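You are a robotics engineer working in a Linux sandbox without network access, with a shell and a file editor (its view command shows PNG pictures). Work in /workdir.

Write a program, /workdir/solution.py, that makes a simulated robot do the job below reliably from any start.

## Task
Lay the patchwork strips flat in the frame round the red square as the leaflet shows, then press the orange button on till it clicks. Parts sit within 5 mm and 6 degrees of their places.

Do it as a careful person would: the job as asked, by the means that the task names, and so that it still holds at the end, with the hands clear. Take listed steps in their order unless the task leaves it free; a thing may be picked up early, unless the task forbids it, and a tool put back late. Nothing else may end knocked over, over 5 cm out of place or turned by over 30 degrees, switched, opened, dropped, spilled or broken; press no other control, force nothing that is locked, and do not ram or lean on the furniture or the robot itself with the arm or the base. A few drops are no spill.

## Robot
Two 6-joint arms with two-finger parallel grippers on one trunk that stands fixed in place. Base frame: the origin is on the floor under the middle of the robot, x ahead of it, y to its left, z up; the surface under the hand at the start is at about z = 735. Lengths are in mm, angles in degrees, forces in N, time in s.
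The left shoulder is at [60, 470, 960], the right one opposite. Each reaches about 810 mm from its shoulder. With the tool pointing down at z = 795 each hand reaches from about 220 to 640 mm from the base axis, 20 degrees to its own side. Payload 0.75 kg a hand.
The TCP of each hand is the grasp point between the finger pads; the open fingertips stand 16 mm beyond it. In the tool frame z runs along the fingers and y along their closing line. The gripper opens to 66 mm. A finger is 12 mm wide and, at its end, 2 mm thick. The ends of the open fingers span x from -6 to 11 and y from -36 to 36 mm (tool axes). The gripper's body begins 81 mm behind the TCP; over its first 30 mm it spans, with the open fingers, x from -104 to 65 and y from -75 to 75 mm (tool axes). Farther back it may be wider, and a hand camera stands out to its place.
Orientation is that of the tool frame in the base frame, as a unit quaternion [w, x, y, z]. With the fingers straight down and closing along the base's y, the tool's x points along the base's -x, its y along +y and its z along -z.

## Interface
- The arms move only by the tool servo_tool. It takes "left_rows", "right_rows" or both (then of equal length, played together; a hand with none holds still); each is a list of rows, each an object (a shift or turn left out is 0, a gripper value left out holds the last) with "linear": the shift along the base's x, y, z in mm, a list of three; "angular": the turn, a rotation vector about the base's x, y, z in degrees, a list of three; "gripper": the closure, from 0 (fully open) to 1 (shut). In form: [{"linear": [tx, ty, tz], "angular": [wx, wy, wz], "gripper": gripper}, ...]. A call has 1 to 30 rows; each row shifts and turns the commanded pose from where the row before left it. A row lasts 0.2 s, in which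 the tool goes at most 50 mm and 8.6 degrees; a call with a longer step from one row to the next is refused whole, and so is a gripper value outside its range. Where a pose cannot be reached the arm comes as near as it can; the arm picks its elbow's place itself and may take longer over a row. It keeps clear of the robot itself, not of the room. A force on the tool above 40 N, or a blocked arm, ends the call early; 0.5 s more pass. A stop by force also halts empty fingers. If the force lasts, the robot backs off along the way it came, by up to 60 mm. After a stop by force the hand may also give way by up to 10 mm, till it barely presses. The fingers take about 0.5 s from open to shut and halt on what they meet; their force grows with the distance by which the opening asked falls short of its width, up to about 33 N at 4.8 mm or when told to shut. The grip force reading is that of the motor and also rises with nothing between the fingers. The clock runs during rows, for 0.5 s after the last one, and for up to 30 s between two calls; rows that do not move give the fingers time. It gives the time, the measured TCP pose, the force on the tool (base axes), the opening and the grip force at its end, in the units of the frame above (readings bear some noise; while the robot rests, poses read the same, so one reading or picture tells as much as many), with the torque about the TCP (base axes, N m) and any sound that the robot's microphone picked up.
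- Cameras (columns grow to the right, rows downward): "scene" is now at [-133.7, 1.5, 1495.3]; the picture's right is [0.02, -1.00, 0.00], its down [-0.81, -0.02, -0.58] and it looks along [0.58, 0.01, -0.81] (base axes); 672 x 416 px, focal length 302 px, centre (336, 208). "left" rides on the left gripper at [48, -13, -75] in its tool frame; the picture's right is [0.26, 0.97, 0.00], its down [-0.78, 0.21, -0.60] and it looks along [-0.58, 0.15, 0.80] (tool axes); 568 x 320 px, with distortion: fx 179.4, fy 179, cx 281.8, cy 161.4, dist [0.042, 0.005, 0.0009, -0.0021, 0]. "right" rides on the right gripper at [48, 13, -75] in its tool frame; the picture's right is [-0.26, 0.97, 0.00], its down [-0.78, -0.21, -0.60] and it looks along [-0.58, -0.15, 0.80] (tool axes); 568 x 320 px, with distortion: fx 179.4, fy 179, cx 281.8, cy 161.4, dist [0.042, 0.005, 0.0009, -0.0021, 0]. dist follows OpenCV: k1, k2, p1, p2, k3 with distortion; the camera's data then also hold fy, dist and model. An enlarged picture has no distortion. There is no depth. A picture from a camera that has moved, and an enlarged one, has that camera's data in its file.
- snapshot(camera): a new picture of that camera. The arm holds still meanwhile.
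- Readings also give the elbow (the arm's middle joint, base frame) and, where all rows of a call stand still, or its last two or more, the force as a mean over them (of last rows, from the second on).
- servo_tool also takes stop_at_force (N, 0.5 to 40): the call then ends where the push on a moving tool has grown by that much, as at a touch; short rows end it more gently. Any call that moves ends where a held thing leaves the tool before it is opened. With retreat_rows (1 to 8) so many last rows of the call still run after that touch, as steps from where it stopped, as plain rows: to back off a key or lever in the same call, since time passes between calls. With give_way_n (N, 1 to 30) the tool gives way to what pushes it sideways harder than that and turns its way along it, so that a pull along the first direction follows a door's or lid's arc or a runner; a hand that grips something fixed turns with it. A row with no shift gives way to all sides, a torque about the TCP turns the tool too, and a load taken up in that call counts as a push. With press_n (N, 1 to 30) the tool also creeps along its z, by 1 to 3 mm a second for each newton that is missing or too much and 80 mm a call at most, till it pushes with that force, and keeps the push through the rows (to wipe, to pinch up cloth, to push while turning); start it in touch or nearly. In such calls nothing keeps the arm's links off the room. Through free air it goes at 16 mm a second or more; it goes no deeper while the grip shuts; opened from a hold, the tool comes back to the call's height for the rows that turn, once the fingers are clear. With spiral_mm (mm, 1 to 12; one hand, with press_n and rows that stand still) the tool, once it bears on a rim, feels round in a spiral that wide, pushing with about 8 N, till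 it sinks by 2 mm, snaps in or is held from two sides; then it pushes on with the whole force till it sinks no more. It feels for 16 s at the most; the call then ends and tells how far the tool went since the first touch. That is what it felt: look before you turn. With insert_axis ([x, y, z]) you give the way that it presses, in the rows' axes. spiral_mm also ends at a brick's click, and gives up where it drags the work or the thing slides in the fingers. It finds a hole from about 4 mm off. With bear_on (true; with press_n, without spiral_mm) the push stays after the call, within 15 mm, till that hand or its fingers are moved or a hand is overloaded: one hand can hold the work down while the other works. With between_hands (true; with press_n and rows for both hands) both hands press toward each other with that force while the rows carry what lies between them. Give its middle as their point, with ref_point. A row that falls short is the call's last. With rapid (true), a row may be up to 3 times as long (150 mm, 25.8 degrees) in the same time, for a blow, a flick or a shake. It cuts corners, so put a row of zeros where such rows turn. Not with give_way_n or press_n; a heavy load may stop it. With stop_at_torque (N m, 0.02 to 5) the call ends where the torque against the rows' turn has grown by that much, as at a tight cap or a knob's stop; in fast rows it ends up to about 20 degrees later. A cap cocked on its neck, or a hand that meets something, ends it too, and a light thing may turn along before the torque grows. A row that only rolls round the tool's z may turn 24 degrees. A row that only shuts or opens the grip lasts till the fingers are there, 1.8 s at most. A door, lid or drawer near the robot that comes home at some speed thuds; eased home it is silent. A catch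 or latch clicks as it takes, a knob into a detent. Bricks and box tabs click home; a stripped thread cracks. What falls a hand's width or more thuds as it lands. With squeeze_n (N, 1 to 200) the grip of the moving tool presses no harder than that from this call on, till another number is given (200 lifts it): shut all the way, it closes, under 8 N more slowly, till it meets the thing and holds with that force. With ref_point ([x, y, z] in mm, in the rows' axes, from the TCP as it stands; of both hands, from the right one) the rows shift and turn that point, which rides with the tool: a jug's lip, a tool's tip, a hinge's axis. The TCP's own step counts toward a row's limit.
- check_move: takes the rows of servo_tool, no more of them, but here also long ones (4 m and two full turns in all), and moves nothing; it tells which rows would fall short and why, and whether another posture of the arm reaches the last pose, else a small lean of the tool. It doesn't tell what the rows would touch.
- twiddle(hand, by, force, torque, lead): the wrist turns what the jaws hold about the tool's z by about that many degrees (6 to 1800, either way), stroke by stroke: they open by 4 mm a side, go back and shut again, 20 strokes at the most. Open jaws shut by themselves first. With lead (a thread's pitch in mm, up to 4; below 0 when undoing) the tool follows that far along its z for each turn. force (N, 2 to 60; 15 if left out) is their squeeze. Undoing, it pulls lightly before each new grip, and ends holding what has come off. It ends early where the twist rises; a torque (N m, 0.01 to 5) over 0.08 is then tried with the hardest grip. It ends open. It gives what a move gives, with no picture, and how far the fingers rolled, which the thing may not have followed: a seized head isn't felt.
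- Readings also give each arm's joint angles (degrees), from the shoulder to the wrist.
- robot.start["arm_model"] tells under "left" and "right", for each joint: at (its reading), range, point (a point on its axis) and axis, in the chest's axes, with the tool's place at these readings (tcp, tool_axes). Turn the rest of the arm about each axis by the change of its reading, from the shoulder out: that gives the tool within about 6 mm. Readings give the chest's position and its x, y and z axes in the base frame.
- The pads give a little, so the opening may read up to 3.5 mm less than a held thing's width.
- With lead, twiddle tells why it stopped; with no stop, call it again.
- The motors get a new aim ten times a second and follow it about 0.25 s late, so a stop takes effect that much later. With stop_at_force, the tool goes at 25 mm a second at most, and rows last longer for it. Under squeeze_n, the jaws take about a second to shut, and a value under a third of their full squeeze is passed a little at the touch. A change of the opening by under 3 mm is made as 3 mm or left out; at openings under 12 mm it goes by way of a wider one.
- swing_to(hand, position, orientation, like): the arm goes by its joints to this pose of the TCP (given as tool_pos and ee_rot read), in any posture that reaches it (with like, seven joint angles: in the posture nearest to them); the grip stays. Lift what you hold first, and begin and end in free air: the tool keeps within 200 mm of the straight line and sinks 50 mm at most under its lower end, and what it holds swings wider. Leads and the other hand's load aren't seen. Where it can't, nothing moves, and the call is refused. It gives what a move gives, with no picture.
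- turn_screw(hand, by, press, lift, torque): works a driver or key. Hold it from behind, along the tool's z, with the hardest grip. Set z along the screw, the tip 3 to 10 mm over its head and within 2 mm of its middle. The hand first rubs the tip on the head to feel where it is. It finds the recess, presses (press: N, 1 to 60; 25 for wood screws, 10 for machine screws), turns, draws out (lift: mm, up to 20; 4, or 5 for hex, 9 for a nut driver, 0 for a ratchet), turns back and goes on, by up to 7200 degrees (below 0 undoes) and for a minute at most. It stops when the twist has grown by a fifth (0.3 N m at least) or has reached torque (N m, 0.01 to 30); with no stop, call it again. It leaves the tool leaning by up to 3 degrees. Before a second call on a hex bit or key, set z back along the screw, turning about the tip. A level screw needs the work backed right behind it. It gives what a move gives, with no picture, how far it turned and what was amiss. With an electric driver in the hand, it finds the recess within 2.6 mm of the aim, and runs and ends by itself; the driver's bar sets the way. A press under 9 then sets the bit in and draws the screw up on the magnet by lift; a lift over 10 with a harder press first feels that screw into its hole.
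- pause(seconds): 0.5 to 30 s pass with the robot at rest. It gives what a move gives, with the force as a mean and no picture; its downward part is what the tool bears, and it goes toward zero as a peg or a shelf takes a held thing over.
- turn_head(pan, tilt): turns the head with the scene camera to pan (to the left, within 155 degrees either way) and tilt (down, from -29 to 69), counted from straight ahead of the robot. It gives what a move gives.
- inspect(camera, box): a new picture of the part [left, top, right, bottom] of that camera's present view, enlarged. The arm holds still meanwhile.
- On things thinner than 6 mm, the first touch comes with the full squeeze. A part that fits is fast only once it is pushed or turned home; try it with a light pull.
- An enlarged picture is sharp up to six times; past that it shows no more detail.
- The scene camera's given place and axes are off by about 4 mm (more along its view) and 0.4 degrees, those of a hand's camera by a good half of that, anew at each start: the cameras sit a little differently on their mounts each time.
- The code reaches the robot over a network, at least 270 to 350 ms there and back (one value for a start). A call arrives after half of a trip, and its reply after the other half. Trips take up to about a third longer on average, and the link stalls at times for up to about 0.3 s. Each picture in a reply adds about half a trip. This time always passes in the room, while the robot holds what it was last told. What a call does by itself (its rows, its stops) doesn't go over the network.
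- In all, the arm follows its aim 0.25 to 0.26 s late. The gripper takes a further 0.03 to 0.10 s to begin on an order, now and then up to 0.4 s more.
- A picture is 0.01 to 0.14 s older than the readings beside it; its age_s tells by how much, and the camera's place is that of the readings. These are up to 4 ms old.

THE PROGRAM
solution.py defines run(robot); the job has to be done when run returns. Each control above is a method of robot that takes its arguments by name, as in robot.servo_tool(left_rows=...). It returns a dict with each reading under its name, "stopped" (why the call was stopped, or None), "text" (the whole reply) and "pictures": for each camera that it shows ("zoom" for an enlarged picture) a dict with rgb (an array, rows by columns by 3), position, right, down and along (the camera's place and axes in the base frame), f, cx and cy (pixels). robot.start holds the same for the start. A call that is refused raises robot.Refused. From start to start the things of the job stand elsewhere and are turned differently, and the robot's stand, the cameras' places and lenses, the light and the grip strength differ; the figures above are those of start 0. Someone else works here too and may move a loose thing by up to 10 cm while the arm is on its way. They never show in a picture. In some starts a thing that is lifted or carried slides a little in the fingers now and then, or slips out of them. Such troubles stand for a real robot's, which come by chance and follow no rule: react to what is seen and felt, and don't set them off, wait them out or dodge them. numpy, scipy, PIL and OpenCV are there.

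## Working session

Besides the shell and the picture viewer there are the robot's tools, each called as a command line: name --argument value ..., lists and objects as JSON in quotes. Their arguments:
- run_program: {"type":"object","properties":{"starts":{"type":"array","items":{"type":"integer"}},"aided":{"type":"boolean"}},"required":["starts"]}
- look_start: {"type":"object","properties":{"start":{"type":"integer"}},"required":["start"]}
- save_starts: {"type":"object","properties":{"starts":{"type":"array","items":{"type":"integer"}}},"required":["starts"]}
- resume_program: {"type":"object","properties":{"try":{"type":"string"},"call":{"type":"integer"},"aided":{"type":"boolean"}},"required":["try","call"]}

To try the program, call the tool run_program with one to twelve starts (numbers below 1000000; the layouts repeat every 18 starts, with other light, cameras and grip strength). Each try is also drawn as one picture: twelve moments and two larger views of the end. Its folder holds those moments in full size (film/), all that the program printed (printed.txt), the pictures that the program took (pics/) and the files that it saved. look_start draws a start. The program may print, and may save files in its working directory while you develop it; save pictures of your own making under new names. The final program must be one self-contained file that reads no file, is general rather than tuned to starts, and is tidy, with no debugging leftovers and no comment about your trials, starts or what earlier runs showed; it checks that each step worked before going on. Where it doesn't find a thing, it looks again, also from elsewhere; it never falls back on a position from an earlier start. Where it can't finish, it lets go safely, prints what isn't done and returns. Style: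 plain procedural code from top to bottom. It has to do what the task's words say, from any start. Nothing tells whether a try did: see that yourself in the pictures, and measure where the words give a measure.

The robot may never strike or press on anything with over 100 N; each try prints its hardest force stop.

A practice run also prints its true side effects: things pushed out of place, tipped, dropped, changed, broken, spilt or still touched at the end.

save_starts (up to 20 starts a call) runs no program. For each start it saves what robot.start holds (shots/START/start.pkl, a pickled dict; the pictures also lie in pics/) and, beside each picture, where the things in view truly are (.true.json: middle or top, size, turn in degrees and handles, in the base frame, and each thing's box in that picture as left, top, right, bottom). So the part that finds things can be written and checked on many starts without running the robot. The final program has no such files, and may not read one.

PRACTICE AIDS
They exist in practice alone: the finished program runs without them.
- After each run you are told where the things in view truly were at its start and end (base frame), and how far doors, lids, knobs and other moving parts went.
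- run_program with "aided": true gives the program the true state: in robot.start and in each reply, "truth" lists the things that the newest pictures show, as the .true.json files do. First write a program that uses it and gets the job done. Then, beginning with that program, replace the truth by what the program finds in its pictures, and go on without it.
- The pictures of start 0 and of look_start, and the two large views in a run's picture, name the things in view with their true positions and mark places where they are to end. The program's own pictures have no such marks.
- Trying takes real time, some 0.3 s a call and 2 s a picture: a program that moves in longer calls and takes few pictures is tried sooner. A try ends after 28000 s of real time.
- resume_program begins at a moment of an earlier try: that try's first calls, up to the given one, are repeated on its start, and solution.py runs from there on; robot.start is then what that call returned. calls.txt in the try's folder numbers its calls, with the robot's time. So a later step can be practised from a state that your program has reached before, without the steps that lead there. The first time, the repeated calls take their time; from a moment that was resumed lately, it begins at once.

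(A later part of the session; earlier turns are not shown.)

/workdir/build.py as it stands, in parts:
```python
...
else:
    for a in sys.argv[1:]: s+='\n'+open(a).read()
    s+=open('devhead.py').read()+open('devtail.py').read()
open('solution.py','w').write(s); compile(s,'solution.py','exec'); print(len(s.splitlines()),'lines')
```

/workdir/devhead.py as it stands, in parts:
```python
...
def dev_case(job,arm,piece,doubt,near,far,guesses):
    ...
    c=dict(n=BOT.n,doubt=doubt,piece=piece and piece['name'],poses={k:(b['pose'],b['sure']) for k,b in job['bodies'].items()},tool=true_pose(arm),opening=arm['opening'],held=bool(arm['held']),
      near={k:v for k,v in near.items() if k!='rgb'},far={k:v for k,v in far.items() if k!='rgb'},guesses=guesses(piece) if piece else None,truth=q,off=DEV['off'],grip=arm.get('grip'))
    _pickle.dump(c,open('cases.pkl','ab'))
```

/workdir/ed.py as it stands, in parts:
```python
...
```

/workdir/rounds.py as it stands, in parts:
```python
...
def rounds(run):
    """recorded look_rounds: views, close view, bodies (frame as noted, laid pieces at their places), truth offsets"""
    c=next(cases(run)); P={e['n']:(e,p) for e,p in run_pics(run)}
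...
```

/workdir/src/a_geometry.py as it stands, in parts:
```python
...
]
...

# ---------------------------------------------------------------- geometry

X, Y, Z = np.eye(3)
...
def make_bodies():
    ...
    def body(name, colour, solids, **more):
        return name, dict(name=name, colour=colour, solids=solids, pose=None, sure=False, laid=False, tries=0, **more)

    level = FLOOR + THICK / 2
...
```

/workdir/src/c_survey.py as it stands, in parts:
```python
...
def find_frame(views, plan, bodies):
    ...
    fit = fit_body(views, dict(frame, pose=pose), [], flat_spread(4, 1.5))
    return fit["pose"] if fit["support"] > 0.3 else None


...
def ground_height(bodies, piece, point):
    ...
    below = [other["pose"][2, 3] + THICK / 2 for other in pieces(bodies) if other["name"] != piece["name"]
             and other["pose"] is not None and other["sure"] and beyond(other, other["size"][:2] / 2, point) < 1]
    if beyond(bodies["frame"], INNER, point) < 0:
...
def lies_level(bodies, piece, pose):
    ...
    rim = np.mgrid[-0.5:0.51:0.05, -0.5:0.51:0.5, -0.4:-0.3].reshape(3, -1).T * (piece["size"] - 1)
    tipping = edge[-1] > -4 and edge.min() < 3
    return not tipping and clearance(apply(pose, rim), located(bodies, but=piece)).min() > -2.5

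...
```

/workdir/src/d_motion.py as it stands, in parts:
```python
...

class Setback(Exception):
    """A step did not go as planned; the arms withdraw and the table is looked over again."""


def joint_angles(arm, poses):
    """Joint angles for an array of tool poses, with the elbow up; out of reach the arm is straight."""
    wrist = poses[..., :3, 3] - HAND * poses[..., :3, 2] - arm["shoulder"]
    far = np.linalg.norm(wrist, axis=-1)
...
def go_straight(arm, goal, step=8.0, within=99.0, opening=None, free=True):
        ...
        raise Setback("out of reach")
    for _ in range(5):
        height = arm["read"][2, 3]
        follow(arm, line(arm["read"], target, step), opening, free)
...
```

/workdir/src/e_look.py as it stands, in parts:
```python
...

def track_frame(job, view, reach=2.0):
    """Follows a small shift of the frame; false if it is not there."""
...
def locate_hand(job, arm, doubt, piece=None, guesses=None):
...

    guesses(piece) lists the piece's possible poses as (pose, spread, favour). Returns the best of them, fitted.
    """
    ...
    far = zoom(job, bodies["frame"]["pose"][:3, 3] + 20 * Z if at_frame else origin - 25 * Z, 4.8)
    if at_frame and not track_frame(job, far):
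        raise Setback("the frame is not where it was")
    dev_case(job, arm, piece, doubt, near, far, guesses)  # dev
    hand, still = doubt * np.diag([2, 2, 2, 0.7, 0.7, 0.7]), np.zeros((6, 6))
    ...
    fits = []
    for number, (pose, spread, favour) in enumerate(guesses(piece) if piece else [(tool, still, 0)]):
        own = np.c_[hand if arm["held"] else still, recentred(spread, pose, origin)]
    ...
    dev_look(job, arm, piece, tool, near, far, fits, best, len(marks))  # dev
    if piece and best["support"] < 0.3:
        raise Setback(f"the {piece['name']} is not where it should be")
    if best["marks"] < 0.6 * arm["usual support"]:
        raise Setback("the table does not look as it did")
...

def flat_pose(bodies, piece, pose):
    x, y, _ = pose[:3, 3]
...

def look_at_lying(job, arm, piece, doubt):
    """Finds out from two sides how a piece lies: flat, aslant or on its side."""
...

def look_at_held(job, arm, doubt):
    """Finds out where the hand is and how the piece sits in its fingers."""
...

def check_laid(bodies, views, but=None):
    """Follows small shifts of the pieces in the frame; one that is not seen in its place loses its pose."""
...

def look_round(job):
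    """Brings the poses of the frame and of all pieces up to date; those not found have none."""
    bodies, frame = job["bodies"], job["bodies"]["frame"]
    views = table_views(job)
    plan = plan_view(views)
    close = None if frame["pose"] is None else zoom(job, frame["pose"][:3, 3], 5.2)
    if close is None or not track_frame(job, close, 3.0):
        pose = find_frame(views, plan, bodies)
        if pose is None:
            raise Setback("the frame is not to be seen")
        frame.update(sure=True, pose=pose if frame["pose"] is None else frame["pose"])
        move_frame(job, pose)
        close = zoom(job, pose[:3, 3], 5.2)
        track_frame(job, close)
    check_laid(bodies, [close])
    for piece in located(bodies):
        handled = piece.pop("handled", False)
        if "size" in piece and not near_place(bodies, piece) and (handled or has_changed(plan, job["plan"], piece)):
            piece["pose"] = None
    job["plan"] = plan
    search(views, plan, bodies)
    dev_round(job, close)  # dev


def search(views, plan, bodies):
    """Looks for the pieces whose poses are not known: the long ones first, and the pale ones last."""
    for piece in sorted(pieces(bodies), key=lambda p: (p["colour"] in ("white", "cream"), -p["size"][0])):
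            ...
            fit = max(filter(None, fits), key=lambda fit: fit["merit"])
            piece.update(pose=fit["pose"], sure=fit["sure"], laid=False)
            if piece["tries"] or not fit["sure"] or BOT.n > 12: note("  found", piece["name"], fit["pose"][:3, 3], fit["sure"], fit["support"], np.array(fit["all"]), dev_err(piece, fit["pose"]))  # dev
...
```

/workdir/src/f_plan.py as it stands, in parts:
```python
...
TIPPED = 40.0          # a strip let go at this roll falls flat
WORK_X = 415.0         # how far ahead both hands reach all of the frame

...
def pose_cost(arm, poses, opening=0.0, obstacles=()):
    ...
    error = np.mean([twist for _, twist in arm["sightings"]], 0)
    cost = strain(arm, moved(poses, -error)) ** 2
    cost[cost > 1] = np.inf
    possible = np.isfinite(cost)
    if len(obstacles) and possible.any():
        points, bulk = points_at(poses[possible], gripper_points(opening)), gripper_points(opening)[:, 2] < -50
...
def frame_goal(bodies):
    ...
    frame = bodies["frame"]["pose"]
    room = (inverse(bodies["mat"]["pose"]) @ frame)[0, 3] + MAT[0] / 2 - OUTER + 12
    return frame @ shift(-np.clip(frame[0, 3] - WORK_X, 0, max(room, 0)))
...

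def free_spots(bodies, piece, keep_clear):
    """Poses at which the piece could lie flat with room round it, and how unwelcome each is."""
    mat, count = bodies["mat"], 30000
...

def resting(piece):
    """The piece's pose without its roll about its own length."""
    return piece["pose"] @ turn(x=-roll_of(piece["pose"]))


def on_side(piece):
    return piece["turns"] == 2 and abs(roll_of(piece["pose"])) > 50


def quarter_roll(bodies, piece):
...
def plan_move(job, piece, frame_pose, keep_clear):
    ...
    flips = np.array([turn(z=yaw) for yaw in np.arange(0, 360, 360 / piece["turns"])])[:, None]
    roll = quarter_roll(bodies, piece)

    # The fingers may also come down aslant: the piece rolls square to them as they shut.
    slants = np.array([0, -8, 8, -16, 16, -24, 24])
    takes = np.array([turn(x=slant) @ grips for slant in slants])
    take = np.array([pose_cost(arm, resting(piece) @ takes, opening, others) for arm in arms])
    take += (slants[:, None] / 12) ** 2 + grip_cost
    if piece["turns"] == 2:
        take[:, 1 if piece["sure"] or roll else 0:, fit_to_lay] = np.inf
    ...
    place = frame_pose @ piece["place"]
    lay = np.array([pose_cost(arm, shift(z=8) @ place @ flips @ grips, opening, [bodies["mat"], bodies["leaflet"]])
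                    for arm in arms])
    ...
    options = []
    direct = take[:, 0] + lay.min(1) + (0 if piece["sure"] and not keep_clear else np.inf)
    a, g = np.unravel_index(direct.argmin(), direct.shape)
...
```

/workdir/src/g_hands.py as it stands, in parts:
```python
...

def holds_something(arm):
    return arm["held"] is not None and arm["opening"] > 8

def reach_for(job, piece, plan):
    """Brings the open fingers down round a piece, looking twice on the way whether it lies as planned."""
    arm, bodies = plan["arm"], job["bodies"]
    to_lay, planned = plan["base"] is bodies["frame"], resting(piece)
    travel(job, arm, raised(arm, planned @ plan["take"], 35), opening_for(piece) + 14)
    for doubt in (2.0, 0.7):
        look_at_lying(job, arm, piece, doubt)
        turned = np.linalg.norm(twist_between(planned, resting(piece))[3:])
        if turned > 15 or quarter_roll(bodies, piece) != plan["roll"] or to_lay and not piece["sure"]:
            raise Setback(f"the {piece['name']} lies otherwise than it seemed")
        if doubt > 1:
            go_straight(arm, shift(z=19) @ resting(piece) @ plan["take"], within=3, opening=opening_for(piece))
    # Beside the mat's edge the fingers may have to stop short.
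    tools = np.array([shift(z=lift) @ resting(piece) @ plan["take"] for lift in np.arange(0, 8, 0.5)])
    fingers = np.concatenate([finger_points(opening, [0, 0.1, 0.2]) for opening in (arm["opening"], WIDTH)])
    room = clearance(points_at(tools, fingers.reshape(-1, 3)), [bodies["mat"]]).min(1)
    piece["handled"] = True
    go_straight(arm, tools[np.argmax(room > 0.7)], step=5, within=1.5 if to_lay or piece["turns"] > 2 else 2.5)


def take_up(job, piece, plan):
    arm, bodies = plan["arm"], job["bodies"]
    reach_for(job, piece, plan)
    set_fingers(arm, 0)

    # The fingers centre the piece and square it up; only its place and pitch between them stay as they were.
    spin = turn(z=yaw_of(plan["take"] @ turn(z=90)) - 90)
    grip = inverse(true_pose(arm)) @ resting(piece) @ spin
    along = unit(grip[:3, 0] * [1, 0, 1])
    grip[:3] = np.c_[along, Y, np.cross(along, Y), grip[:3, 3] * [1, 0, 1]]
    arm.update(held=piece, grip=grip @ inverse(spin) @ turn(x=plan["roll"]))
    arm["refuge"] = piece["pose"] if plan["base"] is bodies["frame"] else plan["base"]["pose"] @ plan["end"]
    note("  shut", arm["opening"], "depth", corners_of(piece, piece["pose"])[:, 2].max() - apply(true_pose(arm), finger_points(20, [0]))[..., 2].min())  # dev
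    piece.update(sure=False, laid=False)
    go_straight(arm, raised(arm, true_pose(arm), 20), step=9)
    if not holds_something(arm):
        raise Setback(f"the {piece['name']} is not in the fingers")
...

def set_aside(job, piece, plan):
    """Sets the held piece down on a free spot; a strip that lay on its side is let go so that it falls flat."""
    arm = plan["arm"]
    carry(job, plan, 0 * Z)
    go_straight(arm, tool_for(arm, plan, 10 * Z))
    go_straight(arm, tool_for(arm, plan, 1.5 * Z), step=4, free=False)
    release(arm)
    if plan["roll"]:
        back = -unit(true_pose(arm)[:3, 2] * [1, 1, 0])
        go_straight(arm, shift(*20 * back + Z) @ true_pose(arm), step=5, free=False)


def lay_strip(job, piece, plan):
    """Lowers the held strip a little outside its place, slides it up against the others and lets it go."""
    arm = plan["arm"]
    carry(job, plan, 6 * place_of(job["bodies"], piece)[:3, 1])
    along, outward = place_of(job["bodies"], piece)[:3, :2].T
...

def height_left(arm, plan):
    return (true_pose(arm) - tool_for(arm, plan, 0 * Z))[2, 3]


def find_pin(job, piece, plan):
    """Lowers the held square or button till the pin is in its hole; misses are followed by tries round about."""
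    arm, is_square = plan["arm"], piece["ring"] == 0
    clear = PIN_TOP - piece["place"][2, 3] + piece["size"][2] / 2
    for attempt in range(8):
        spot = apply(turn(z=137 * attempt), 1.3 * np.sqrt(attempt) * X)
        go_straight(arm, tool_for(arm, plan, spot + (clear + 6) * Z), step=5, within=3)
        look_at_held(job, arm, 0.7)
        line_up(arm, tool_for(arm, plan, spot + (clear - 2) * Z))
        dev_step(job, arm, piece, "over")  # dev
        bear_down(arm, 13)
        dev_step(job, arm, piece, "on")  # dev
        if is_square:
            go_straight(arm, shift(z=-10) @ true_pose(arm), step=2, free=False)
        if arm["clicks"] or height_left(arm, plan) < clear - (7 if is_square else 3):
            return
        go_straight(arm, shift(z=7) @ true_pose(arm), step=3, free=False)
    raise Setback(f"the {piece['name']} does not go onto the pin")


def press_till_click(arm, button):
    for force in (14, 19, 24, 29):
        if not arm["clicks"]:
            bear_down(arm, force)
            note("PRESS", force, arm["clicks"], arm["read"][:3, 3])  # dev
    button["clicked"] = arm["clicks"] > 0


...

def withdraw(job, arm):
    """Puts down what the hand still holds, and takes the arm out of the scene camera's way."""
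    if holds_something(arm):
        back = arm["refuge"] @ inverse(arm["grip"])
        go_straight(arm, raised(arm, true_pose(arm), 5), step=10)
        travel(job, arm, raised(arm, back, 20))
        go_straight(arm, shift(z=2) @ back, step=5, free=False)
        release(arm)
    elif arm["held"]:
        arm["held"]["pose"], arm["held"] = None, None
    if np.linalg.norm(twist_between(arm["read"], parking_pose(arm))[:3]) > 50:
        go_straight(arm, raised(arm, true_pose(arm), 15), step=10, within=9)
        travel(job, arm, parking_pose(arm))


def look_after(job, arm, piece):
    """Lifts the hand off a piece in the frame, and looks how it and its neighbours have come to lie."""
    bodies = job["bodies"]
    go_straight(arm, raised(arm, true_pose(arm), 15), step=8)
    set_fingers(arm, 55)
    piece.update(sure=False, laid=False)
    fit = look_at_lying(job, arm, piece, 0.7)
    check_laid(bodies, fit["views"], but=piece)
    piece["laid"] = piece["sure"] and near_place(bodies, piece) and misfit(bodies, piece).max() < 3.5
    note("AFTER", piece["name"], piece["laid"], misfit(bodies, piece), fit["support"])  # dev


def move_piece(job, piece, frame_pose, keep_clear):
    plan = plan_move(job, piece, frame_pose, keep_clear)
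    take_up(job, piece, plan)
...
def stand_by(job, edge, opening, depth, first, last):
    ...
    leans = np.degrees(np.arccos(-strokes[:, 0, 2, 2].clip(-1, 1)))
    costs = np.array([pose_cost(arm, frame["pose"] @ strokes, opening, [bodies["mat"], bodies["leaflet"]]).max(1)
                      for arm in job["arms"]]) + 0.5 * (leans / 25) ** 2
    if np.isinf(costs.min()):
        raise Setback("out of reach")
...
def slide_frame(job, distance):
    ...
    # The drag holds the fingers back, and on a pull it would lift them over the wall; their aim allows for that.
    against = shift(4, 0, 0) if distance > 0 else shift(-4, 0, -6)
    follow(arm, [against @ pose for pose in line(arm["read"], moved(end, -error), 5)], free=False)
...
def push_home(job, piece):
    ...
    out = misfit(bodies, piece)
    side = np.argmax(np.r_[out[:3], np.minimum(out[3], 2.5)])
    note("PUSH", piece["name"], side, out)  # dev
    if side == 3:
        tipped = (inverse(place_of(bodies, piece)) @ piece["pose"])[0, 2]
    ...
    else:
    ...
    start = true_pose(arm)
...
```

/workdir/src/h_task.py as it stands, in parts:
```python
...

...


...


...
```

```bash
cd /workdir && mkdir -p bak024 && cp src/*.py bak024/ && cat > p30.py <<'E'
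from ed import *
C,D,E,F,G,H=['src/%s.py'%n for n in 'c_survey d_motion e_look f_plan g_hands h_task'.split()]

sub(C,'''other["sure"] and beyond(other, other["size"][:2] / 2, point) < 1]''','''other["sure"] and beyond(other, other["size"][:2] / 2, point) < 3]''')
sub(C,'''    tipping = edge[-1] > -4 and edge.min() < 3
''','''    tipping = edge[-1] > -4 and edge.min() < 3 and beyond(bodies["frame"], INNER, pose[:3, 3]) > 0
''')
sub(C,'''    return fit["pose"] if fit["support"] > 0.3 else None
''','''    if fit["support"] < 0.3:
        raise Setback("the frame is not to be seen")
    return fit["pose"]
''')
sub(D,'''class Setback(Exception):
    """A step did not go as planned; the arms withdraw and the table is looked over again."""


''','')
sub('src/a_geometry.py','''# ---------------------------------------------------------------- geometry
''','''
class Setback(Exception):
    """A step did not go as planned; the arms withdraw and the table is looked over again."""


# ---------------------------------------------------------------- geometry
''')
sub(D,'''    for _ in range(5):
        height = arm["read"][2, 3]''','''    for _ in range(7):
        height = arm["read"][2, 3]''')

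func(E,'track_frame','''
def track_frame(job, view, least):
    """Follows a small shift of the frame, and returns the share of its edges that agree."""
    bodies = job["bodies"]
    fit = fit_body([view], bodies["frame"], located(bodies), flat_spread(6, 1.5))
    note("    frame", twist_between(bodies["frame"]["pose"], fit["pose"])[[0, 1, 5]], fit["support"])  # dev
    if fit["support"] < least:
        raise Setback("the frame is not where it was")
    move_frame(job, fit["pose"])
    return fit["support"]
''')
sub(E,'''    if at_frame and not track_frame(job, far):
        raise Setback("the frame is not where it was")
''','''    if at_frame:
        track_frame(job, far, 0.78 * bodies["frame"]["usual support"])
''')
sub(E,'''    guesses(piece) lists the piece's possible poses as (pose, spread, favour). Returns the best of them, fitted.''',
'''    guesses() lists the piece's possible poses as (pose, spread, favour). Returns the best of them, fitted.''')
sub(E,'enumerate(guesses(piece) if piece','enumerate(guesses() if piece')
sub('devhead.py','guesses=guesses(piece) if','guesses=guesses() if')
sub(E,'''    if piece and best["support"] < 0.3:
''','''    if piece and best["support"] < 0.3:
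        piece["stale"] = True
''')
func(E,'look_at_lying','''
def ways_to_lie(bodies, piece):
    """How a piece may lie near its noted pose: aslant, flat, on its side, or in its place with one end up."""
    pose, length = piece["pose"], piece["size"][0]
    flat, is_strip = flat_pose(bodies, piece, pose), piece["turns"] == 2
    firm = own_spread(flat, [2, 2, 0.6], [2, 0, 0.5 + 100 / length])
    loose = own_spread(resting(piece), [3, 3, 3.5], [10, min(8, 400 / length), 1 + 150 / length])
    ways = [(pose, loose, 0)] + [(pose @ turn(x=90), loose, -0.02)] * (is_strip and not piece["sure"])
    if not near_place(bodies, piece) and not lies_level(bodies, piece, flat):
        return ways + [(leaning_pose(bodies, piece, pose), 0.5 * loose, 0.1)]
    ways += [(flat, firm, 0.17)] + [(flat @ shift(z=(WIDTH - THICK) / 2) @ turn(x=90), firm, 0.1)] * is_strip
    if is_strip and near_place(bodies, piece):
        lift = WALL - FLOOR - 1.5 if piece["ring"] == len(RINGS) else THICK
        ways += [(flat @ shift(z=lift / 2) @ turn(y=end * np.degrees(lift / length)), firm, 0.12) for end in (-1, 1)]
    return ways


def look_at_lying(job, arm, piece, doubt):
    """Finds out from two sides how a piece lies; one that does not seem to lie flat gets a second look."""
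    bodies = job["bodies"]
    for _ in range(2):
        fit = locate_hand(job, arm, doubt, piece, lambda: ways_to_lie(bodies, piece))
        if abs(roll_of(piece["pose"])) > 135:
            piece["pose"] = piece["pose"] @ turn(x=180)
        piece["sure"] = rise_of(bodies, piece) < 3
        if piece["sure"]:
            piece["pose"] = flat_pose(bodies, piece, piece["pose"])
            break
    allowed = min(3.3 + 0.3 * piece["tries"], 4.8)
    piece["laid"] = piece["sure"] and near_place(bodies, piece) and misfit(bodies, piece).max() < allowed
    return fit
''')
func(E,'look_at_held','''
def ways_to_sit(arm):
    """How the held piece may sit in the fingers: about as it was taken, or after a slide."""
    tool, pose = true_pose(arm), arm["held"]["pose"]
    pads = tool @ shift(3, 0, TIP - 3)
    spreads = own_spread(tool, [1.2, 0.6, 0.8], [1, 1, 0.8]), own_spread(tool, [6, 0.6, 2.5], [1, 6, 0.8])
    return [(pose, recentred(spread, pads, pose[:3, 3]), favour) for spread, favour in zip(spreads, (0.14, 0))]


def look_at_held(job, arm, doubt):
    """Finds out where the hand is and how the piece sits in its fingers."""
    fit = locate_hand(job, arm, doubt, arm["held"], lambda: ways_to_sit(arm))
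    arm["grip"] = inverse(fit["tool"]) @ fit["pose"]
''')
func(F,'resting','')
sub(E,'''def flat_pose(''','''def resting(piece):
    """The piece's pose without its roll about its own length."""
    return piece["pose"] @ turn(x=-roll_of(piece["pose"]))


def flat_pose(''')
func(E,'check_laid','''
def follow_laid(bodies, views, piece):
    """Follows a shift of a piece that lies in the frame; false if it is not seen there though nothing hides it."""
    others, yaw = located(bodies, but=piece), 0.3 + 50 / piece["size"][0]
    spine = apply(piece["pose"], np.linspace([-0.45, 0, 0.5], [0.45, 0, 0.5], 10) * piece["size"])
    if hidden(views[-1]["pose"][:3, 3], spine, others).mean() > 0.45:
        return True
    fit = fit_body(views, piece, others, flat_spread(1.3, yaw))
    if piece["turns"] == 2 and any(lies_level(bodies, piece, piece["pose"] @ shift(x)) for x in (-7, 7)):
        slid = fit_body(views, piece, others, own_spread(piece["pose"], [6, 1.5, 0], [0, 0, yaw]))
        if slid["support"] > fit["support"] + 0.02 and lies_level(bodies, piece, slid["pose"]):
            fit = slid
    seen = fit["support"] > 0.2 and tint_error(views, piece, fit["pose"], others) < 1.2
    if len(views) == 1 and (fit["support"] < 0.4 or not seen): note("  weak", piece["name"], fit["support"], seen)  # dev
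    if seen:
        piece["pose"] = fit["pose"]
    return seen
''')
func(E,'look_round','''
def look_round(job):
    """Brings the poses of the frame and of all pieces up to date; those not found have none."""
    bodies, frame = job["bodies"], job["bodies"]["frame"]
    views = table_views(job)
    plan = plan_view(views)
    pose = find_frame(views, plan, bodies)
    frame.update(sure=True, pose=pose if frame["pose"] is None else frame["pose"])
    move_frame(job, pose @ turn(z=90 * round((yaw_of(frame["pose"]) - yaw_of(pose)) / 90)))
    close = zoom(job, pose[:3, 3], 5.2)
    frame["usual support"] = track_frame(job, close, 0.4)
    for piece in pieces(bodies):
        if piece["laid"] and piece["pose"] is None:
            piece.update(pose=place_of(bodies, piece), sure=True)
    for piece in pieces(bodies)[::-1]:
        stale = piece.pop("stale", None)
        if near_place(bodies, piece):
            stale = not follow_laid(bodies, [close], piece)
        elif stale is None and piece["pose"] is not None:
            stale = has_changed(plan, job["plan"], piece)
        if stale:
            piece["pose"] = None
    job["plan"] = plan
    search(views, plan, bodies)
    dev_round(job, close)  # dev
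''')
sub(E,'''sure=fit["sure"], laid=False)''','''sure=fit["sure"], laid=piece["laid"] and fit["sure"])''')

sub(F,'WORK_X = 415.0 ','WORK_X = 410.0 ')
sub(F,'''    cost = strain(arm, moved(poses, -error)) ** 2
    cost[cost > 1] = np.inf
    possible = np.isfinite(cost)
''','''    worst = np.maximum(*(strain(arm, shift(z=hover) @ moved(poses, -error)) for hover in (0, 35)))
    possible = worst < 1.15
    cost = np.where(possible, worst ** 2 + 3 * worst ** 6, np.inf)
''')
sub(F,'MAT[0] / 2 - OUTER + 12','MAT[0] / 2 - OUTER + OVERHANG')
sub(F,'''WORK_X = 410.0         # how far ahead both hands reach all of the frame
''','''WORK_X = 410.0         # how far ahead both hands reach all of the frame
OVERHANG = 28.0        # by which the frame may stand out over the mat's edge
''')
func(F,'free_spots','''
def spots_on_work(bodies, piece):
    """Poses on top of the laid pieces and clear of the pin, where a piece can go from one hand to the other."""
    top = bodies["frame"]["pose"] @ shift(z=FLOOR + THICK + piece["size"][2] / 2)
    spots = np.array([top @ turn(z=yaw) @ shift(along, aside + piece["size"][1] / 2)
                      for yaw in range(0, 360, 30) for along in (-20, 0, 20) for aside in (15, 35)])
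    laid = [other for other in located(bodies, but=piece) if other.get("laid")]
    return spots[clearance(points_at(spots, corners([-18, -8, -14], [18, 8, -13])), laid).max(1) < 1]


def free_spots(bodies, piece, keep_clear, random):
    """Poses at which the piece could lie flat with room round it, and how unwelcome each is."""
    mat, count = bodies["mat"], 30000
    local = random.uniform([-MAT[0] / 2, -MAT[1] / 2 - 100, 0], [MAT[0] / 2 + 60, MAT[1] / 2 + 100, 0], (count, 3))
    spots = as_poses(np.c_[apply(mat["pose"], local), random.uniform(0, 180, count), np.zeros((count, 2))]) @ DOWN
    half = piece["size"] / 2
    ends = points_at(spots, corners(-half, half)[::2])
    edge = beyond(mat, MAT / 2, ends)
    on_mat, on_table = edge.max(1) < -8, (edge.min(1) > 15) & (edge.max(1) < 110)
    on_mat &= beyond(bodies["frame"], OUTER, spots[:, :3, 3]) > 0
    on_table &= beyond(mat, MAT / 2, spots[:, :3, 3]) > 25
    spots[:, 2, 3] = np.where(on_mat, MAT_Z, TABLE_Z) + half[2]
    brink = apply(inverse(mat["pose"]), ends)[..., 0].min(1) + MAT[0] / 2
    usable = (on_mat | on_table) & (brink > 8)
    spots, cost = spots[usable], (1.0 * on_table + 0.5 * ramp(brink, 50, 0))[usable]
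    spine = points_at(spots, np.linspace(-1, 1, int(half[0] / 8) + 1)[:, None] * (half[0] - half[1]) * X)
    room = clearance(spine, [b for b in located(bodies, but=piece) if b is not mat] + keep_clear).min(1)
    room = np.minimum(room, clearance(spine, [bodies["leaflet"]]).min(1) - 35) - 1.3 * half[1]
    spots, cost = spots[room > 15], (cost + ramp(room, 28, 12))[room > 15]
    # Only spots near the middle are in reach of both hands, so more of those are kept.
    kept = np.argsort((30 + abs(spots[:, 1, 3])) ** 2 * random.random(len(spots)))[:300]
    extra = spots_on_work(bodies, piece) if piece["sure"] and not keep_clear else spots[:0]
    spots, cost = np.r_[spots[kept], extra], np.r_[cost[kept], np.full(len(extra), 1.2)]
    for earlier in piece.setdefault("rests", []):
        cost += 6 * ramp(np.linalg.norm(spots[:, :3, 3] - earlier, axis=1), 50, 20)
    return spots, cost
''')
func(F,'on_side','''
def on_side(piece):
    return piece.get("felt on side", piece["turns"] == 2 and abs(roll_of(piece["pose"])) > 50)
''')
sub(F,'''    roll = quarter_roll(bodies, piece)

''','''    roll = quarter_roll(bodies, piece)
    flat, random = piece["sure"] and not roll, np.random.default_rng(piece["tries"])

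''')
sub(F,'''    take += (slants[:, None] / 12) ** 2 + grip_cost
''','''    # After tries that failed, chance has a say, so that the same one is not repeated.
    take += (slants[:, None] / 12) ** 2 + grip_cost + 0.5 * max(piece["tries"] - 2, 0) * random.random(take.shape)
''')
sub(F,'''shift(z=8) @ place @ flips @ grips, opening,''','''shift(z=5) @ place @ flips @ grips, opening,''')
sub(F,'''(0 if piece["sure"] and not keep_clear else np.inf)''','''(0 if flat and not keep_clear else np.inf)''')
sub(F,'free_spots(bodies, piece, keep_clear)\n','free_spots(bodies, piece, keep_clear, random)\n')

func(G,'reach_for','''
def reach_for(job, piece, plan):
    """Brings the open fingers down round a piece, looking twice on the way whether it lies as planned."""
    arm, bodies = plan["arm"], job["bodies"]
    to_lay, planned, seemed_flat = plan["base"] is bodies["frame"], resting(piece), piece["sure"]
    travel(job, arm, raised(arm, planned @ plan["take"], 35), opening_for(piece) + 14)
    for doubt in (2.0, 0.7):
        look_at_lying(job, arm, piece, doubt)
        turned = np.linalg.norm(twist_between(planned, resting(piece))[3:])
        easier = piece["sure"] and not seemed_flat and piece["tries"] % 3 > 0
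        if turned > 15 or quarter_roll(bodies, piece) != plan["roll"] or easier or to_lay and not piece["sure"]:
            raise Setback(f"the {piece['name']} lies otherwise than it seemed")
        if doubt > 1:
            go_straight(arm, shift(z=19) @ resting(piece) @ plan["take"], within=3, opening=opening_for(piece))
    # Beside the mat's edge or other things the fingers may have to stop short.
    tools = np.array([shift(z=lift) @ resting(piece) @ plan["take"] for lift in np.arange(0, 2 if to_lay else 9, 0.5)])
    fingers = np.concatenate([finger_points(opening, [0, 0.1, 0.2]) for opening in (arm["opening"], WIDTH)])
    for obstacles in (located(bodies, but=piece), [bodies["mat"]]):
        room = clearance(points_at(tools, fingers.reshape(-1, 3)), obstacles).min(1)
        if room.max() > 0.7:
            break
    piece["stale"] = True
    go_straight(arm, tools[np.argmax(room > 0.7)], step=5, within=1.5 if to_lay or piece["turns"] > 2 else 2.5)
''')
sub(G,'''    set_fingers(arm, 0)

    # The fingers centre''','''    set_fingers(arm, 0)
    narrow = arm["opening"] < THICK + 0.7
    if piece["turns"] == 2 and arm["opening"] > THICK - 3 and narrow != bool(plan["roll"]):
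        piece["felt on side"] = narrow
        set_fingers(arm, opening_for(piece))
        raise Setback(f"the {piece['name']} feels otherwise than it looked")
    piece.pop("felt on side", None)

    # The fingers centre''')
func(G,'set_aside','''
def set_aside(job, piece, plan):
    """Sets the held piece down on a free spot; a strip that lay on its side is let go so that it falls flat."""
    arm = plan["arm"]
    carry(job, plan, 0 * Z)
    go_straight(arm, tool_for(arm, plan, 12 * Z), within=3)
    look_at_held(job, arm, 0.7)
    go_straight(arm, tool_for(arm, plan, (-2.5 if plan["roll"] else 0.5) * Z), step=4, free=False)
    dev_step(job, arm, piece, "down")  # dev
    release(arm)
    piece["rests"].append(piece["pose"][:3, 3])
    if plan["roll"]:
        back = -unit(true_pose(arm)[:3, 2] * [1, 1, 0])
        go_straight(arm, shift(*20 * back + 2 * Z) @ true_pose(arm), step=5, free=False)
        piece["pose"] = flat_pose(job["bodies"], piece, piece["pose"]) @ shift(y=6 * np.sign(plan["roll"]))
''')
func(G,'height_left','')
func(G,'lay_strip','''
def height_left(arm, plan):
    return (true_pose(arm) - tool_for(arm, plan, 0 * Z))[2, 3]


def lay_strip(job, piece, plan):
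    """Lowers the held strip outside its place, slides it up against the others and lets it go."""
    arm, at_wall = plan["arm"], piece["ring"] == len(RINGS)
    gap = min((6 if at_wall else 11) + 1.5 * piece["tries"], 18)
    carry(job, plan, gap * place_of(job["bodies"], piece)[:3, 1])
    along, outward = place_of(job["bodies"], piece)[:3, :2].T
    # An end that is to lie against the frame's wall is kept a little away from it.
    ease = at_wall * inverse(piece["place"])[0, 3] / 6 * along
    go_straight(arm, tool_for(arm, plan, ease + gap * outward + (THICK + 4) * Z), within=2.5)
    look_at_held(job, arm, 0.7)
    fingers = apply(tool_for(arm, plan, 0 * Z), finger_points(WIDTH, [0]))[..., 2].min()
    height = np.clip(MAT_Z + FLOOR + THICK + 2 - fingers, WALL - FLOOR + 1 if at_wall else 6, 11)
    go_straight(arm, tool_for(arm, plan, ease + gap * outward + height * Z), step=4, within=1.7)
    dev_step(job, arm, piece, "low %.1f" % height)  # dev
    if height_left(arm, plan) > height + 3:
        raise Setback(f"the {piece['name']} has come down on something")
    go_straight(arm, tool_for(arm, plan, ease - 3.5 * outward + height * Z), step=2, free=False)
    dev_step(job, arm, piece, "snug")  # dev
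    stopped_at = twist_between(tool_for(arm, plan, 0 * Z), true_pose(arm))[:3] @ outward
    slack = np.clip(stopped_at, -1.5, 0.5) if at_wall else np.clip(stopped_at + 0.8, -0.7, 2)
    go_straight(arm, tool_for(arm, plan, ease + slack * outward + (height - 1) * Z), within=1.7, free=False)
    dev_step(job, arm, piece, "easy")  # dev
    release(arm, 6)
    dev_step(job, arm, piece, "free")  # dev
    piece["pose"] = place_of(job["bodies"], piece)
''')
func(G,'withdraw','''
def withdraw(job, arm):
    """Puts down what the hand still holds, and takes the arm out of the scene camera's way."""
    if holds_something(arm) and "refuge" in arm:
        back = arm.pop("refuge") @ inverse(arm["grip"])
        lift_hand(arm, 5)
        travel(job, arm, raised(arm, back, 20))
        go_straight(arm, shift(z=2) @ back, step=5, free=False)
    elif holds_something(arm):
        below = leaning_pose(job["bodies"], arm["held"], true_pose(arm) @ arm["grip"])
        fall = (below - true_pose(arm) @ arm["grip"])[2, 3] + 3
        follow(arm, line(arm["read"], shift(z=fall) @ arm["read"], 4), free=False)
    elif arm["held"]:
        arm["held"]["pose"], arm["held"] = None, None
    if arm["held"]:
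        release(arm)
    if np.linalg.norm(twist_between(arm["read"], parking_pose(arm))[:3]) > 50:
        lift_hand(arm, 15)
        travel(job, arm, parking_pose(arm))
''')
sub(G,'''def holds_something(arm):''','''def lift_hand(arm, least):
    """Raises the hand to where it can travel, as far as the arm will go."""
    goal = shift(z=max(CARRY_Z - lowest_point(arm, true_pose(arm)), least)) @ arm["read"]
    for _ in range(3):
        follow(arm, line(arm["read"], goal, 9))
        if goal[2, 3] - arm["read"][2, 3] < 8:
            return


def holds_something(arm):''')
sub(G,'''    go_straight(arm, raised(arm, true_pose(arm), 20), step=9)
''','''    lift_hand(arm, 20)
''')
func(G,'look_after','''
def look_after(job, arm, piece):
    """Lifts the hand off a piece, and looks how it and its neighbours in the frame have come to lie."""
    bodies = job["bodies"]
    piece.update(sure=False, laid=False)
    lift_hand(arm, 15)
    set_fingers(arm, 55)
    fit = look_at_lying(job, arm, piece, 0.7)
    piece["stale"] = fit["support"] < 0.6
    for other in pieces(bodies)[::-1]:
        if other is not piece and in_frame(bodies, piece) and near_place(bodies, other):
            follow_laid(bodies, fit["views"], other)
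    note("AFTER", piece["name"], piece["laid"], misfit(bodies, piece) if in_frame(bodies, piece) else piece["sure"], fit["support"])  # dev
''')
sub(G,'''        set_aside(job, piece, plan)
        return
    if piece["turns"] == 2:''','''        set_aside(job, piece, plan)
    elif piece["turns"] == 2:''')
sub(G,'''    costs = np.array([pose_cost(arm, frame["pose"] @ strokes, opening, [bodies["mat"], bodies["leaflet"]]).max(1)
                      for arm in job["arms"]]) + 0.5 * (leans / 25) ** 2
''','''    costs = np.array([pose_cost(arm, frame["pose"] @ strokes[:, 0], opening, located(bodies))
                      + pose_cost(arm, frame["pose"] @ strokes[:, 1], opening, [bodies["mat"], bodies["leaflet"]])
                      for arm in job["arms"]]) + (leans / 25) ** 2
''')
sub(G,'''shift(4, 0, 0) if distance > 0 else shift(-4, 0, -6)''','''shift(9, 0, 0) if distance > 0 else shift(-10, 0, -6)''')
sub(G,'''    side = np.argmax(np.r_[out[:3], np.minimum(out[3], 2.5)])
    note("PUSH", piece["name"], side, out)  # dev
    if side == 3:
        tipped = (inverse(place_of(bodies, piece)) @ piece["pose"])[0, 2]
''','''    tipped = (inverse(place_of(bodies, piece)) @ piece["pose"])[0, 2]
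    side = np.argmax(np.r_[out[:3], np.minimum(out[3], 2.5)])
    if side == piece.get("pushed") == 3:
        # What pressing has not brought down hangs on the frame's wall, by its raised end or by its side.
        side = 0 if abs(tipped) * length < 3 else 1 if tipped < 0 else 2
    piece["pushed"] = side
    note("PUSH", piece["name"], side, out)  # dev
    if side == 3:
''')
sub(G,'''        arm, end = stand_by(job, edge, opening, 9 if piece["ring"] < 3 else 5, -(out[side] + 6) * X,
                            (0.7 if side else 3.5) * X)''','''        depth = 9 if piece["ring"] < 3 else 5 if piece["sure"] else 3.5
        arm, end = stand_by(job, edge, opening, depth, -(max(out[side], 1) + 6) * X, (0.7 if side else 3.5) * X)''')

func(H,'in_place','''
def in_place(bodies, piece):
    pinned = piece["turns"] > 2 and bodies["orange button"]["clicked"]
    return pinned or piece["laid"] and near_place(bodies, piece) and misfit(bodies, piece).max() < 5
''')
sub(H,'''    if begun or draw < 20:
''','''    if draw < (40 if begun else 20) or in_place(bodies, bodies[FARTHEST]) or frame["tries"] >= MOST_TRIES / 2:
''')
sub(H,'''MOST_TRIES = 12        # for any one piece, and for the frame
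''','''MOST_TRIES = 16        # for any one piece, and for the frame
FARTHEST = "yellow 160 mm strip"
''')
sub(H,'''    elif askew and body["tries"] % 5:''','''    elif askew and (body["sure"] or body["ring"] == len(RINGS)) and body["tries"] % 6:''')
E
python3 p30.py && python3 build.py && cat t15.py
```

```text
1909 lines
from cases import *
# close-ups of the fits of given cases: raw | guess 0 | guess 1
B=make_bodies(); run=sys.argv[1]; ns=[int(a) for a in sys.argv[2:]]; ims=[]
for c in cases(run):
    if c['n'] not in ns: continue
    F=fit_case(c,B); near,far=setup(c,B); p=B[c['piece']]
    for f in F[:2]:
        ch=f['tool']@inverse(c['tool']); v=dict(near,pose=ch@near['pose'],covers=[dict(k,pose=ch@k['pose']) for k in near['covers']])
        im=draw(v,[dict(p,pose=f['pose'])],2); px=project(v,corners_of(p,F[0]['pose']))*2
        cx=int(np.clip(np.clip(px,0,[1136,640]).mean(0)[0],200,936)); ims.append(im[:,cx-200:cx+200])
        print(c['n'],c['piece'],round(f['support'],2),c['opening'])
mont(ims,len(ims) if len(ims)<5 else 6,'/tmp/o.png',1 if len(ims)<5 else .8)
```

```bash
cd /workdir && python3 - <<'E'
from ed import *
sub('src/f_plan.py','piece.setdefault("rests", [])','piece["rests"]')
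sub('src/a_geometry.py','''        return name, dict(name=name, colour=colour, solids=solids, pose=None, sure=False, laid=False, tries=0, **more)''','''        return name, dict(name=name, colour=colour, solids=solids, pose=None, sure=False, laid=False,
                          tries=0, rests=[], **more)''')
E
cat > t30.py <<'E'
from cases import *
D=[]
for run in sys.argv[2:]:
    after={int(l.split()[0]) for l in open(run+'/notes.txt') if ' AFTER ' in l}
    for i,c in enumerate(cases(run)):
        if not c['piece'] or c['held'] or 'strip' not in c['piece'] or not c['truth']: continue
        tilt=min(c['truth']['tilt'],180-c['truth']['tilt'])
        if tilt<2 and (c['n']%3 or not(c['n'] in after or c['doubt']>1)): continue
        B=make_bodies(); setup(c,B); p=B[c['piece']]; row=[]
        for _ in range(2):
            G=ways_to_lie(B,p); c['poses'][c['piece']]=(p['pose'],p['sure']); F=fit_case(c,B,G)
            k=int(np.argmax([f['support']+.5*f['marks']+f['favour'] for f in F])); p['pose']=F[k]['pose']
            if abs(roll_of(p["pose"])) > 135: p["pose"] = p["pose"] @ turn(x=180)
            p['sure']=rise_of(B,p)<3; row.append((G[k][2],np.array([f['support'] for f in F])))
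            if p['sure']: break
        est=np.degrees(np.arccos(min(1,abs(p['pose'][2,2]))))
        bad=p['sure']!=(tilt<2) or abs(est-tilt)>12 or len(row)>1 and tilt<2
        print('BAD' if bad else 'ok ',run[9:],c['n'],c['piece'][:10],'true',tilt,'est %.0f'%est,p['sure'],*row,flush=True)
E
(timeout 560 python3 t30.py x runs/024_start{1,2,3,5,6} runs/023_start7 > o1.txt &  timeout 560 python3 t30.py x runs/024_start{10,8,9,11} runs/021_start7 > o2.txt; wait); cat o1.txt o2.txt | grep -c . ; cat o1.txt o2.txt | grep -v "^ok .*true [01] " | sed 's/array//g' | tr -s ' ' | cut -c1-170
```

```text
176
ok start1 293 yellow 100 true 7 est 7 False (0.1, ([0.76, 0.75, 0.77])) (0.1, ([0.77, 0.77, 0.77]))
ok start1 296 yellow 100 true 7 est 7 False (0.1, ([0.77, 0.74, 0.79])) (0.1, ([0.77, 0.75, 0.79]))
ok start1 502 teal 160 m true 10 est 13 False (0, ([0.84, 0.61, 0.57, 0.46])) (0, ([0.85, 0.61, 0.59, 0.51]))
ok start1 505 teal 160 m true 10 est 13 False (0, ([0.89, 0.61, 0.52, 0.45])) (0, ([0.88, 0.61, 0.52, 0.45]))
ok start1 552 yellow 160 true 4 est 4 False (0.1, ([0.89, 0.74, 0.89])) (0.1, ([0.89, 0.74, 0.89]))
ok start1 555 yellow 160 true 4 est 4 False (0.1, ([0.86, 0.75, 0.86])) (0.1, ([0.87, 0.74, 0.86]))
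ok start1 644 cream 180 true 3 est 2 False (0.12, ([0.86, 0.54, 0.7 , 0.48, 0.63, 0.89])) (0.12, ([0.93, 0.55, 0.72, 0.49, 0.66, 0.9 ]))
ok start2 435 yellow 100 true 90 est 90 False (-0.02, ([0.51, 0.85, 0.34, 0.46, 0.39, 0.32])) (0.1, ([0.87, 0.53, 0.59, 0.9 ]))
ok start2 454 yellow 100 true 90 est 90 False (0.1, ([0.53, 0.86, 0.32, 0.81, 0.37, 0.35])) (0.1, ([0.88, 0.64, 0.51, 0.86]))
ok start2 462 yellow 100 true 90 est 90 False (0.1, ([0.59, 0.93, 0.42, 0.91, 0.3 , 0.33])) (0.1, ([0.93, 0.53, 0.43, 0.92]))
ok start2 470 yellow 100 true 90 est 89 False (0.1, ([0.9 , 0.66, 0.44, 0.83])) (0.1, ([0.92, 0.66, 0.45, 0.85]))
ok start2 473 yellow 100 true 90 est 89 False (0.1, ([0.92, 0.56, 0.43, 0.88])) (0.1, ([0.92, 0.55, 0.42, 0.87]))
ok start2 495 yellow 100 true 90 est 90 False (0.1, ([0.43, 0.85, 0.37, 0.84, 0.26, 0.38])) (0.1, ([0.84, 0.44, 0.44, 0.84]))
ok start2 503 yellow 100 true 90 est 90 False (0.1, ([0.9 , 0.74, 0.51, 0.86])) (0.1, ([0.9 , 0.49, 0.51, 0.85]))
ok start2 506 yellow 100 true 90 est 90 False (0.1, ([0.86, 0.69, 0.52, 0.81])) (0.1, ([0.84, 0.49, 0.52, 0.81]))
ok start2 528 yellow 100 true 90 est 89 False (0.1, ([0.61, 0.59, 0.82])) (0.1, ([0.82, 0.61, 0.6 , 0.81]))
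ok start2 531 yellow 100 true 90 est 89 False (0.1, ([0.62, 0.6 , 0.85])) (0.1, ([0.86, 0.6 , 0.61, 0.85]))
ok start2 551 yellow 100 true 90 est 90 False (0.1, ([0.46, 0.85, 0.54, 0.87, 0.43, 0.55])) (0.1, ([0.86, 0.49, 0.43, 0.87]))
ok start2 559 yellow 100 true 90 est 90 False (0.1, ([0.48, 0.75, 0.45, 0.89, 0.52, 0.39])) (0.1, ([0.83, 0.5 , 0.5 , 0.89]))
ok start2 567 yellow 100 true 90 est 90 False (0.1, ([0.87, 0.5 , 0.48, 0.83])) (0.1, ([0.9 , 0.45, 0.46, 0.84]))
ok start2 570 yellow 100 true 90 est 90 False (0.1, ([0.89, 0.5 , 0.48, 0.83])) (0.1, ([0.86, 0.55, 0.42, 0.83]))
ok start2 714 purple 120 true 9 est 8 False (0.12, ([0.78, 0.73, 0.62, 0.55, 0.89, 0.49])) (0.12, ([0.92, 0.56, 0.63, 0.62, 0.89, 0.48]))
ok start2 735 purple 120 true 90 est 90 False (0.1, ([0.51, 0.9 , 0.47, 0.91, 0.34, 0.52])) (0.1, ([0.96, 0.5 , 0.46, 0.94]))
ok start2 743 purple 120 true 90 est 90 False (0.1, ([0.97, 0.57, 0.53, 0.9 ])) (0.1, ([0.96, 0.57, 0.54, 0.92]))
ok start2 746 purple 120 true 90 est 90 False (0.1, ([0.99, 0.57, 0.56, 0.94])) (0.1, ([0.97, 0.57, 0.56, 0.95]))
ok start2 770 purple 120 true 90 est 90 False (0.1, ([0.51, 0.94, 0.45, 0.93, 0.46, 0.46])) (0.1, ([0.92, 0.49, 0.43, 0.92]))
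ok start2 778 purple 120 true 90 est 90 False (0.1, ([0.96, 0.52, 0.5 , 0.89])) (0.1, ([0.96, 0.55, 0.5 , 0.89]))
ok start2 786 purple 120 true 90 est 90 False (0, ([0.97, 0.91, 0.5 , 0.86])) (0.1, ([0.93, 0.84, 0.49, 0.87]))
ok start2 789 purple 120 true 90 est 87 False (0.1, ([0.93, 0.93, 0.5 , 0.84])) (0, ([0.96, 0.32, 0.5 , 0.83]))
ok start2 813 purple 120 true 90 est 90 False (0.1, ([0.71, 0.93, 0.49, 0.88, 0.39, 0.36])) (0.1, ([0.94, 0.71, 0.5 , 0.89]))
ok start2 821 purple 120 true 90 est 90 False (0.1, ([0.95, 0.55, 0.48, 0.9 ])) (0.1, ([0.95, 0.51, 0.48, 0.91]))
ok start2 825 purple 120 true 90 est 90 False (0.1, ([0.99, 0.86, 0.49, 0.93])) (0.1, ([0.91, 0.54, 0.5 , 0.93]))
ok start2 849 purple 120 true 90 est 90 False (0.1, ([0.5 , 0.93, 0.43, 0.92, 0.46, 0.44])) (0, ([0.92, 0.5 , 0.41, 0.48]))
ok start2 857 purple 120 true 90 est 90 False (0.1, ([0.96, 0.5 , 0.49, 0.89])) (0.1, ([0.96, 0.57, 0.49, 0.86]))
ok start2 865 purple 120 true 90 est 90 False (0.1, ([0.94, 0.55, 0.48, 0.89])) (0.1, ([0.92, 0.49, 0.49, 0.88]))
ok start2 868 purple 120 true 90 est 85 False (0, ([0.96, 0.57, 0.5 , 0.84])) (0, ([0.98, 0.68, 0.5 , 0.84]))
ok start2 895 purple 120 true 90 est 89 False (0.1, ([0.65, 0.94, 0.5 , 0.85, 0.4 , 0.41])) (0.1, ([0.91, 0.7 , 0.49, 0.86]))
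ok start3 298 cream 80 m true 6 est 5 False (0, ([0.87, 0.53, 0.73])) (0.1, ([0.89, 0.6 , 0.89]))
ok start3 301 cream 80 m true 6 est 6 False (0.1, ([0.91, 0.59, 0.91])) (0.1, ([0.91, 0.59, 0.92]))
ok start3 349 yellow 100 true 6 est 5 False (0.1, ([0.78, 0.81, 0.8 ])) (0.1, ([0.79, 0.8 , 0.79]))
ok start3 352 yellow 100 true 6 est 6 False (0.1, ([0.8 , 0.79, 0.79])) (0.1, ([0.8, 0.8, 0.8]))
BAD start5 334 green 100 true 22 est 1 True (0.1, ([0.58, 0.61, 0.52]))
BAD start5 337 green 100 true 22 est 1 True (0.1, ([0.51, 0.51]))
BAD start5 750 cream 80 m true 0 est 1 True (0.1, ([0.49, 0.35, 0.43])) (0.17, ([0.54, 0.52, 0.4 , 0.42]))
BAD start10 171 yellow 40 true 0 est 0 True (0, ([0.66, 0.67, 0.45, 0.36, 0.3 , 0.49])) (0.17, ([0.69, 0.69, 0.67, 0.42, 0.32, 0.39]))
ok start10 281 blue 80 mm true 7 est 8 False (0.1, ([0.81, 0.56, 0.79])) (0.1, ([0.84, 0.57, 0.8 ]))
ok start10 286 blue 80 mm true 7 est 7 False (0.1, ([0.92, 0.62, 0.88])) (0.1, ([0.92, 0.49, 0.88]))
BAD start10 405 yellow 100 true 0 est 0 True (0.1, ([0.54, 0.57, 0.43, 0.54])) (0.17, ([0.81, 0.7 , 0.71, 0.78]))
ok start10 454 green 100 true 90 est 89 False (0.1, ([0.43, 0.86, 0.4 , 0.87])) (0.1, ([0.87, 0.47, 0.47, 0.87]))
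ok start10 462 green 100 true 90 est 89 False (0.1, ([0.86, 0.55, 0.48, 0.86])) (0.1, ([0.87, 0.53, 0.48, 0.86]))
ok start10 465 green 100 true 90 est 89 False (0.1, ([0.82, 0.49, 0.49, 0.81])) (0.1, ([0.83, 0.5 , 0.48, 0.82]))
ok start10 569 pink 120 m true 9 est 8 False (0.12, ([0.87, 0.82, 0.48, 0.44, 0.84, 0.47])) (0.12, ([0.86, 0.68, 0.48, 0.43, 0.85, 0.49]))
ok start10 588 pink 120 m true 8 est 8 False (0.12, ([0.8 , 0.8 , 0.32, 0.45, 0.84, 0.28])) (0.12, ([0.88, 0.66, 0.44, 0.43, 0.84, 0.29]))
BAD start10 622 pink 120 m true 90 est 10 False (0, ([0.96, 0.9 , 0.49, 0.81, 0.5 , 0.41])) (0, ([0.92, 0.81, 0.64, 0.81, 0.41, 0.45]))
ok start10 630 pink 120 m true 90 est 89 False (0.1, ([0.68, 0.93, 0.6 , 0.92, 0.46, 0.4 ])) (0.1, ([0.93, 0.68, 0.6 , 0.92]))
ok start10 638 pink 120 m true 90 est 90 False (0.1, ([0.85, 0.63, 0.55, 0.83])) (0.1, ([0.84, 0.57, 0.56, 0.83]))
ok start10 641 pink 120 m true 90 est 90 False (0.1, ([0.8 , 0.62, 0.54, 0.79])) (0.1, ([0.8 , 0.61, 0.54, 0.79]))
ok start10 740 blue 140 m true 4 est 5 False (0.1, ([0.88, 0.6 , 0.87])) (0.1, ([0.87, 0.62, 0.88]))
ok start10 743 blue 140 m true 4 est 5 False (0.1, ([0.86, 0.58, 0.86])) (0.1, ([0.86, 0.54, 0.86]))
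BAD start8 192 pink 60 mm true 0 est 2 False (0, ([0.88, 0.58, 0.65])) (0, ([0.88, 0.69, 0.64]))
ok start8 357 yellow 100 true 6 est 6 False (0.1, ([0.9 , 0.59, 0.9 ])) (0.1, ([0.9 , 0.61, 0.91]))
ok start8 361 yellow 100 true 6 est 6 False (0.1, ([0.87, 0.72, 0.91])) (0.1, ([0.87, 0.72, 0.91]))
ok start9 430 green 100 true 10 est 10 False (0.1, ([0.82, 0.64, 0.83])) (0.1, ([0.82, 0.65, 0.83]))
ok start9 433 green 100 true 10 est 10 False (0.1, ([0.81, 0.71, 0.81])) (0.1, ([0.8 , 0.7 , 0.81]))
ok start9 786 blue 140 m true 5 est 5 False (0.1, ([0.92, 0.6 , 0.92])) (0.1, ([0.92, 0.61, 0.91]))
ok start9 789 blue 140 m true 5 est 5 False (0.1, ([0.92, 0.62, 0.91])) (0.1, ([0.91, 0.63, 0.91]))
ok start7 337 cream 80 m true 7 est 6 False (0.1, ([0.67, 0.55, 0.62])) (0.1, ([0.68, 0.56, 0.67]))
ok start7 340 cream 80 m true 7 est 6 False (0.1, ([0.67, 0.57, 0.67])) (0.1, ([0.67, 0.54, 0.67]))
ok start7 543 blue 140 m true 90 est 90 False (0.1, ([0.64, 0.88, 0.57, 0.87])) (0.1, ([0.89, 0.63, 0.55, 0.88]))
ok start7 551 blue 140 m true 90 est 90 False (0.1, ([0.81, 0.52, 0.58, 0.79])) (0.1, ([0.8 , 0.52, 0.52, 0.78]))
ok start7 554 blue 140 m true 90 est 90 False (0.1, ([0.8 , 0.56, 0.63, 0.8 ])) (0.1, ([0.79, 0.54, 0.63, 0.8 ]))
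```

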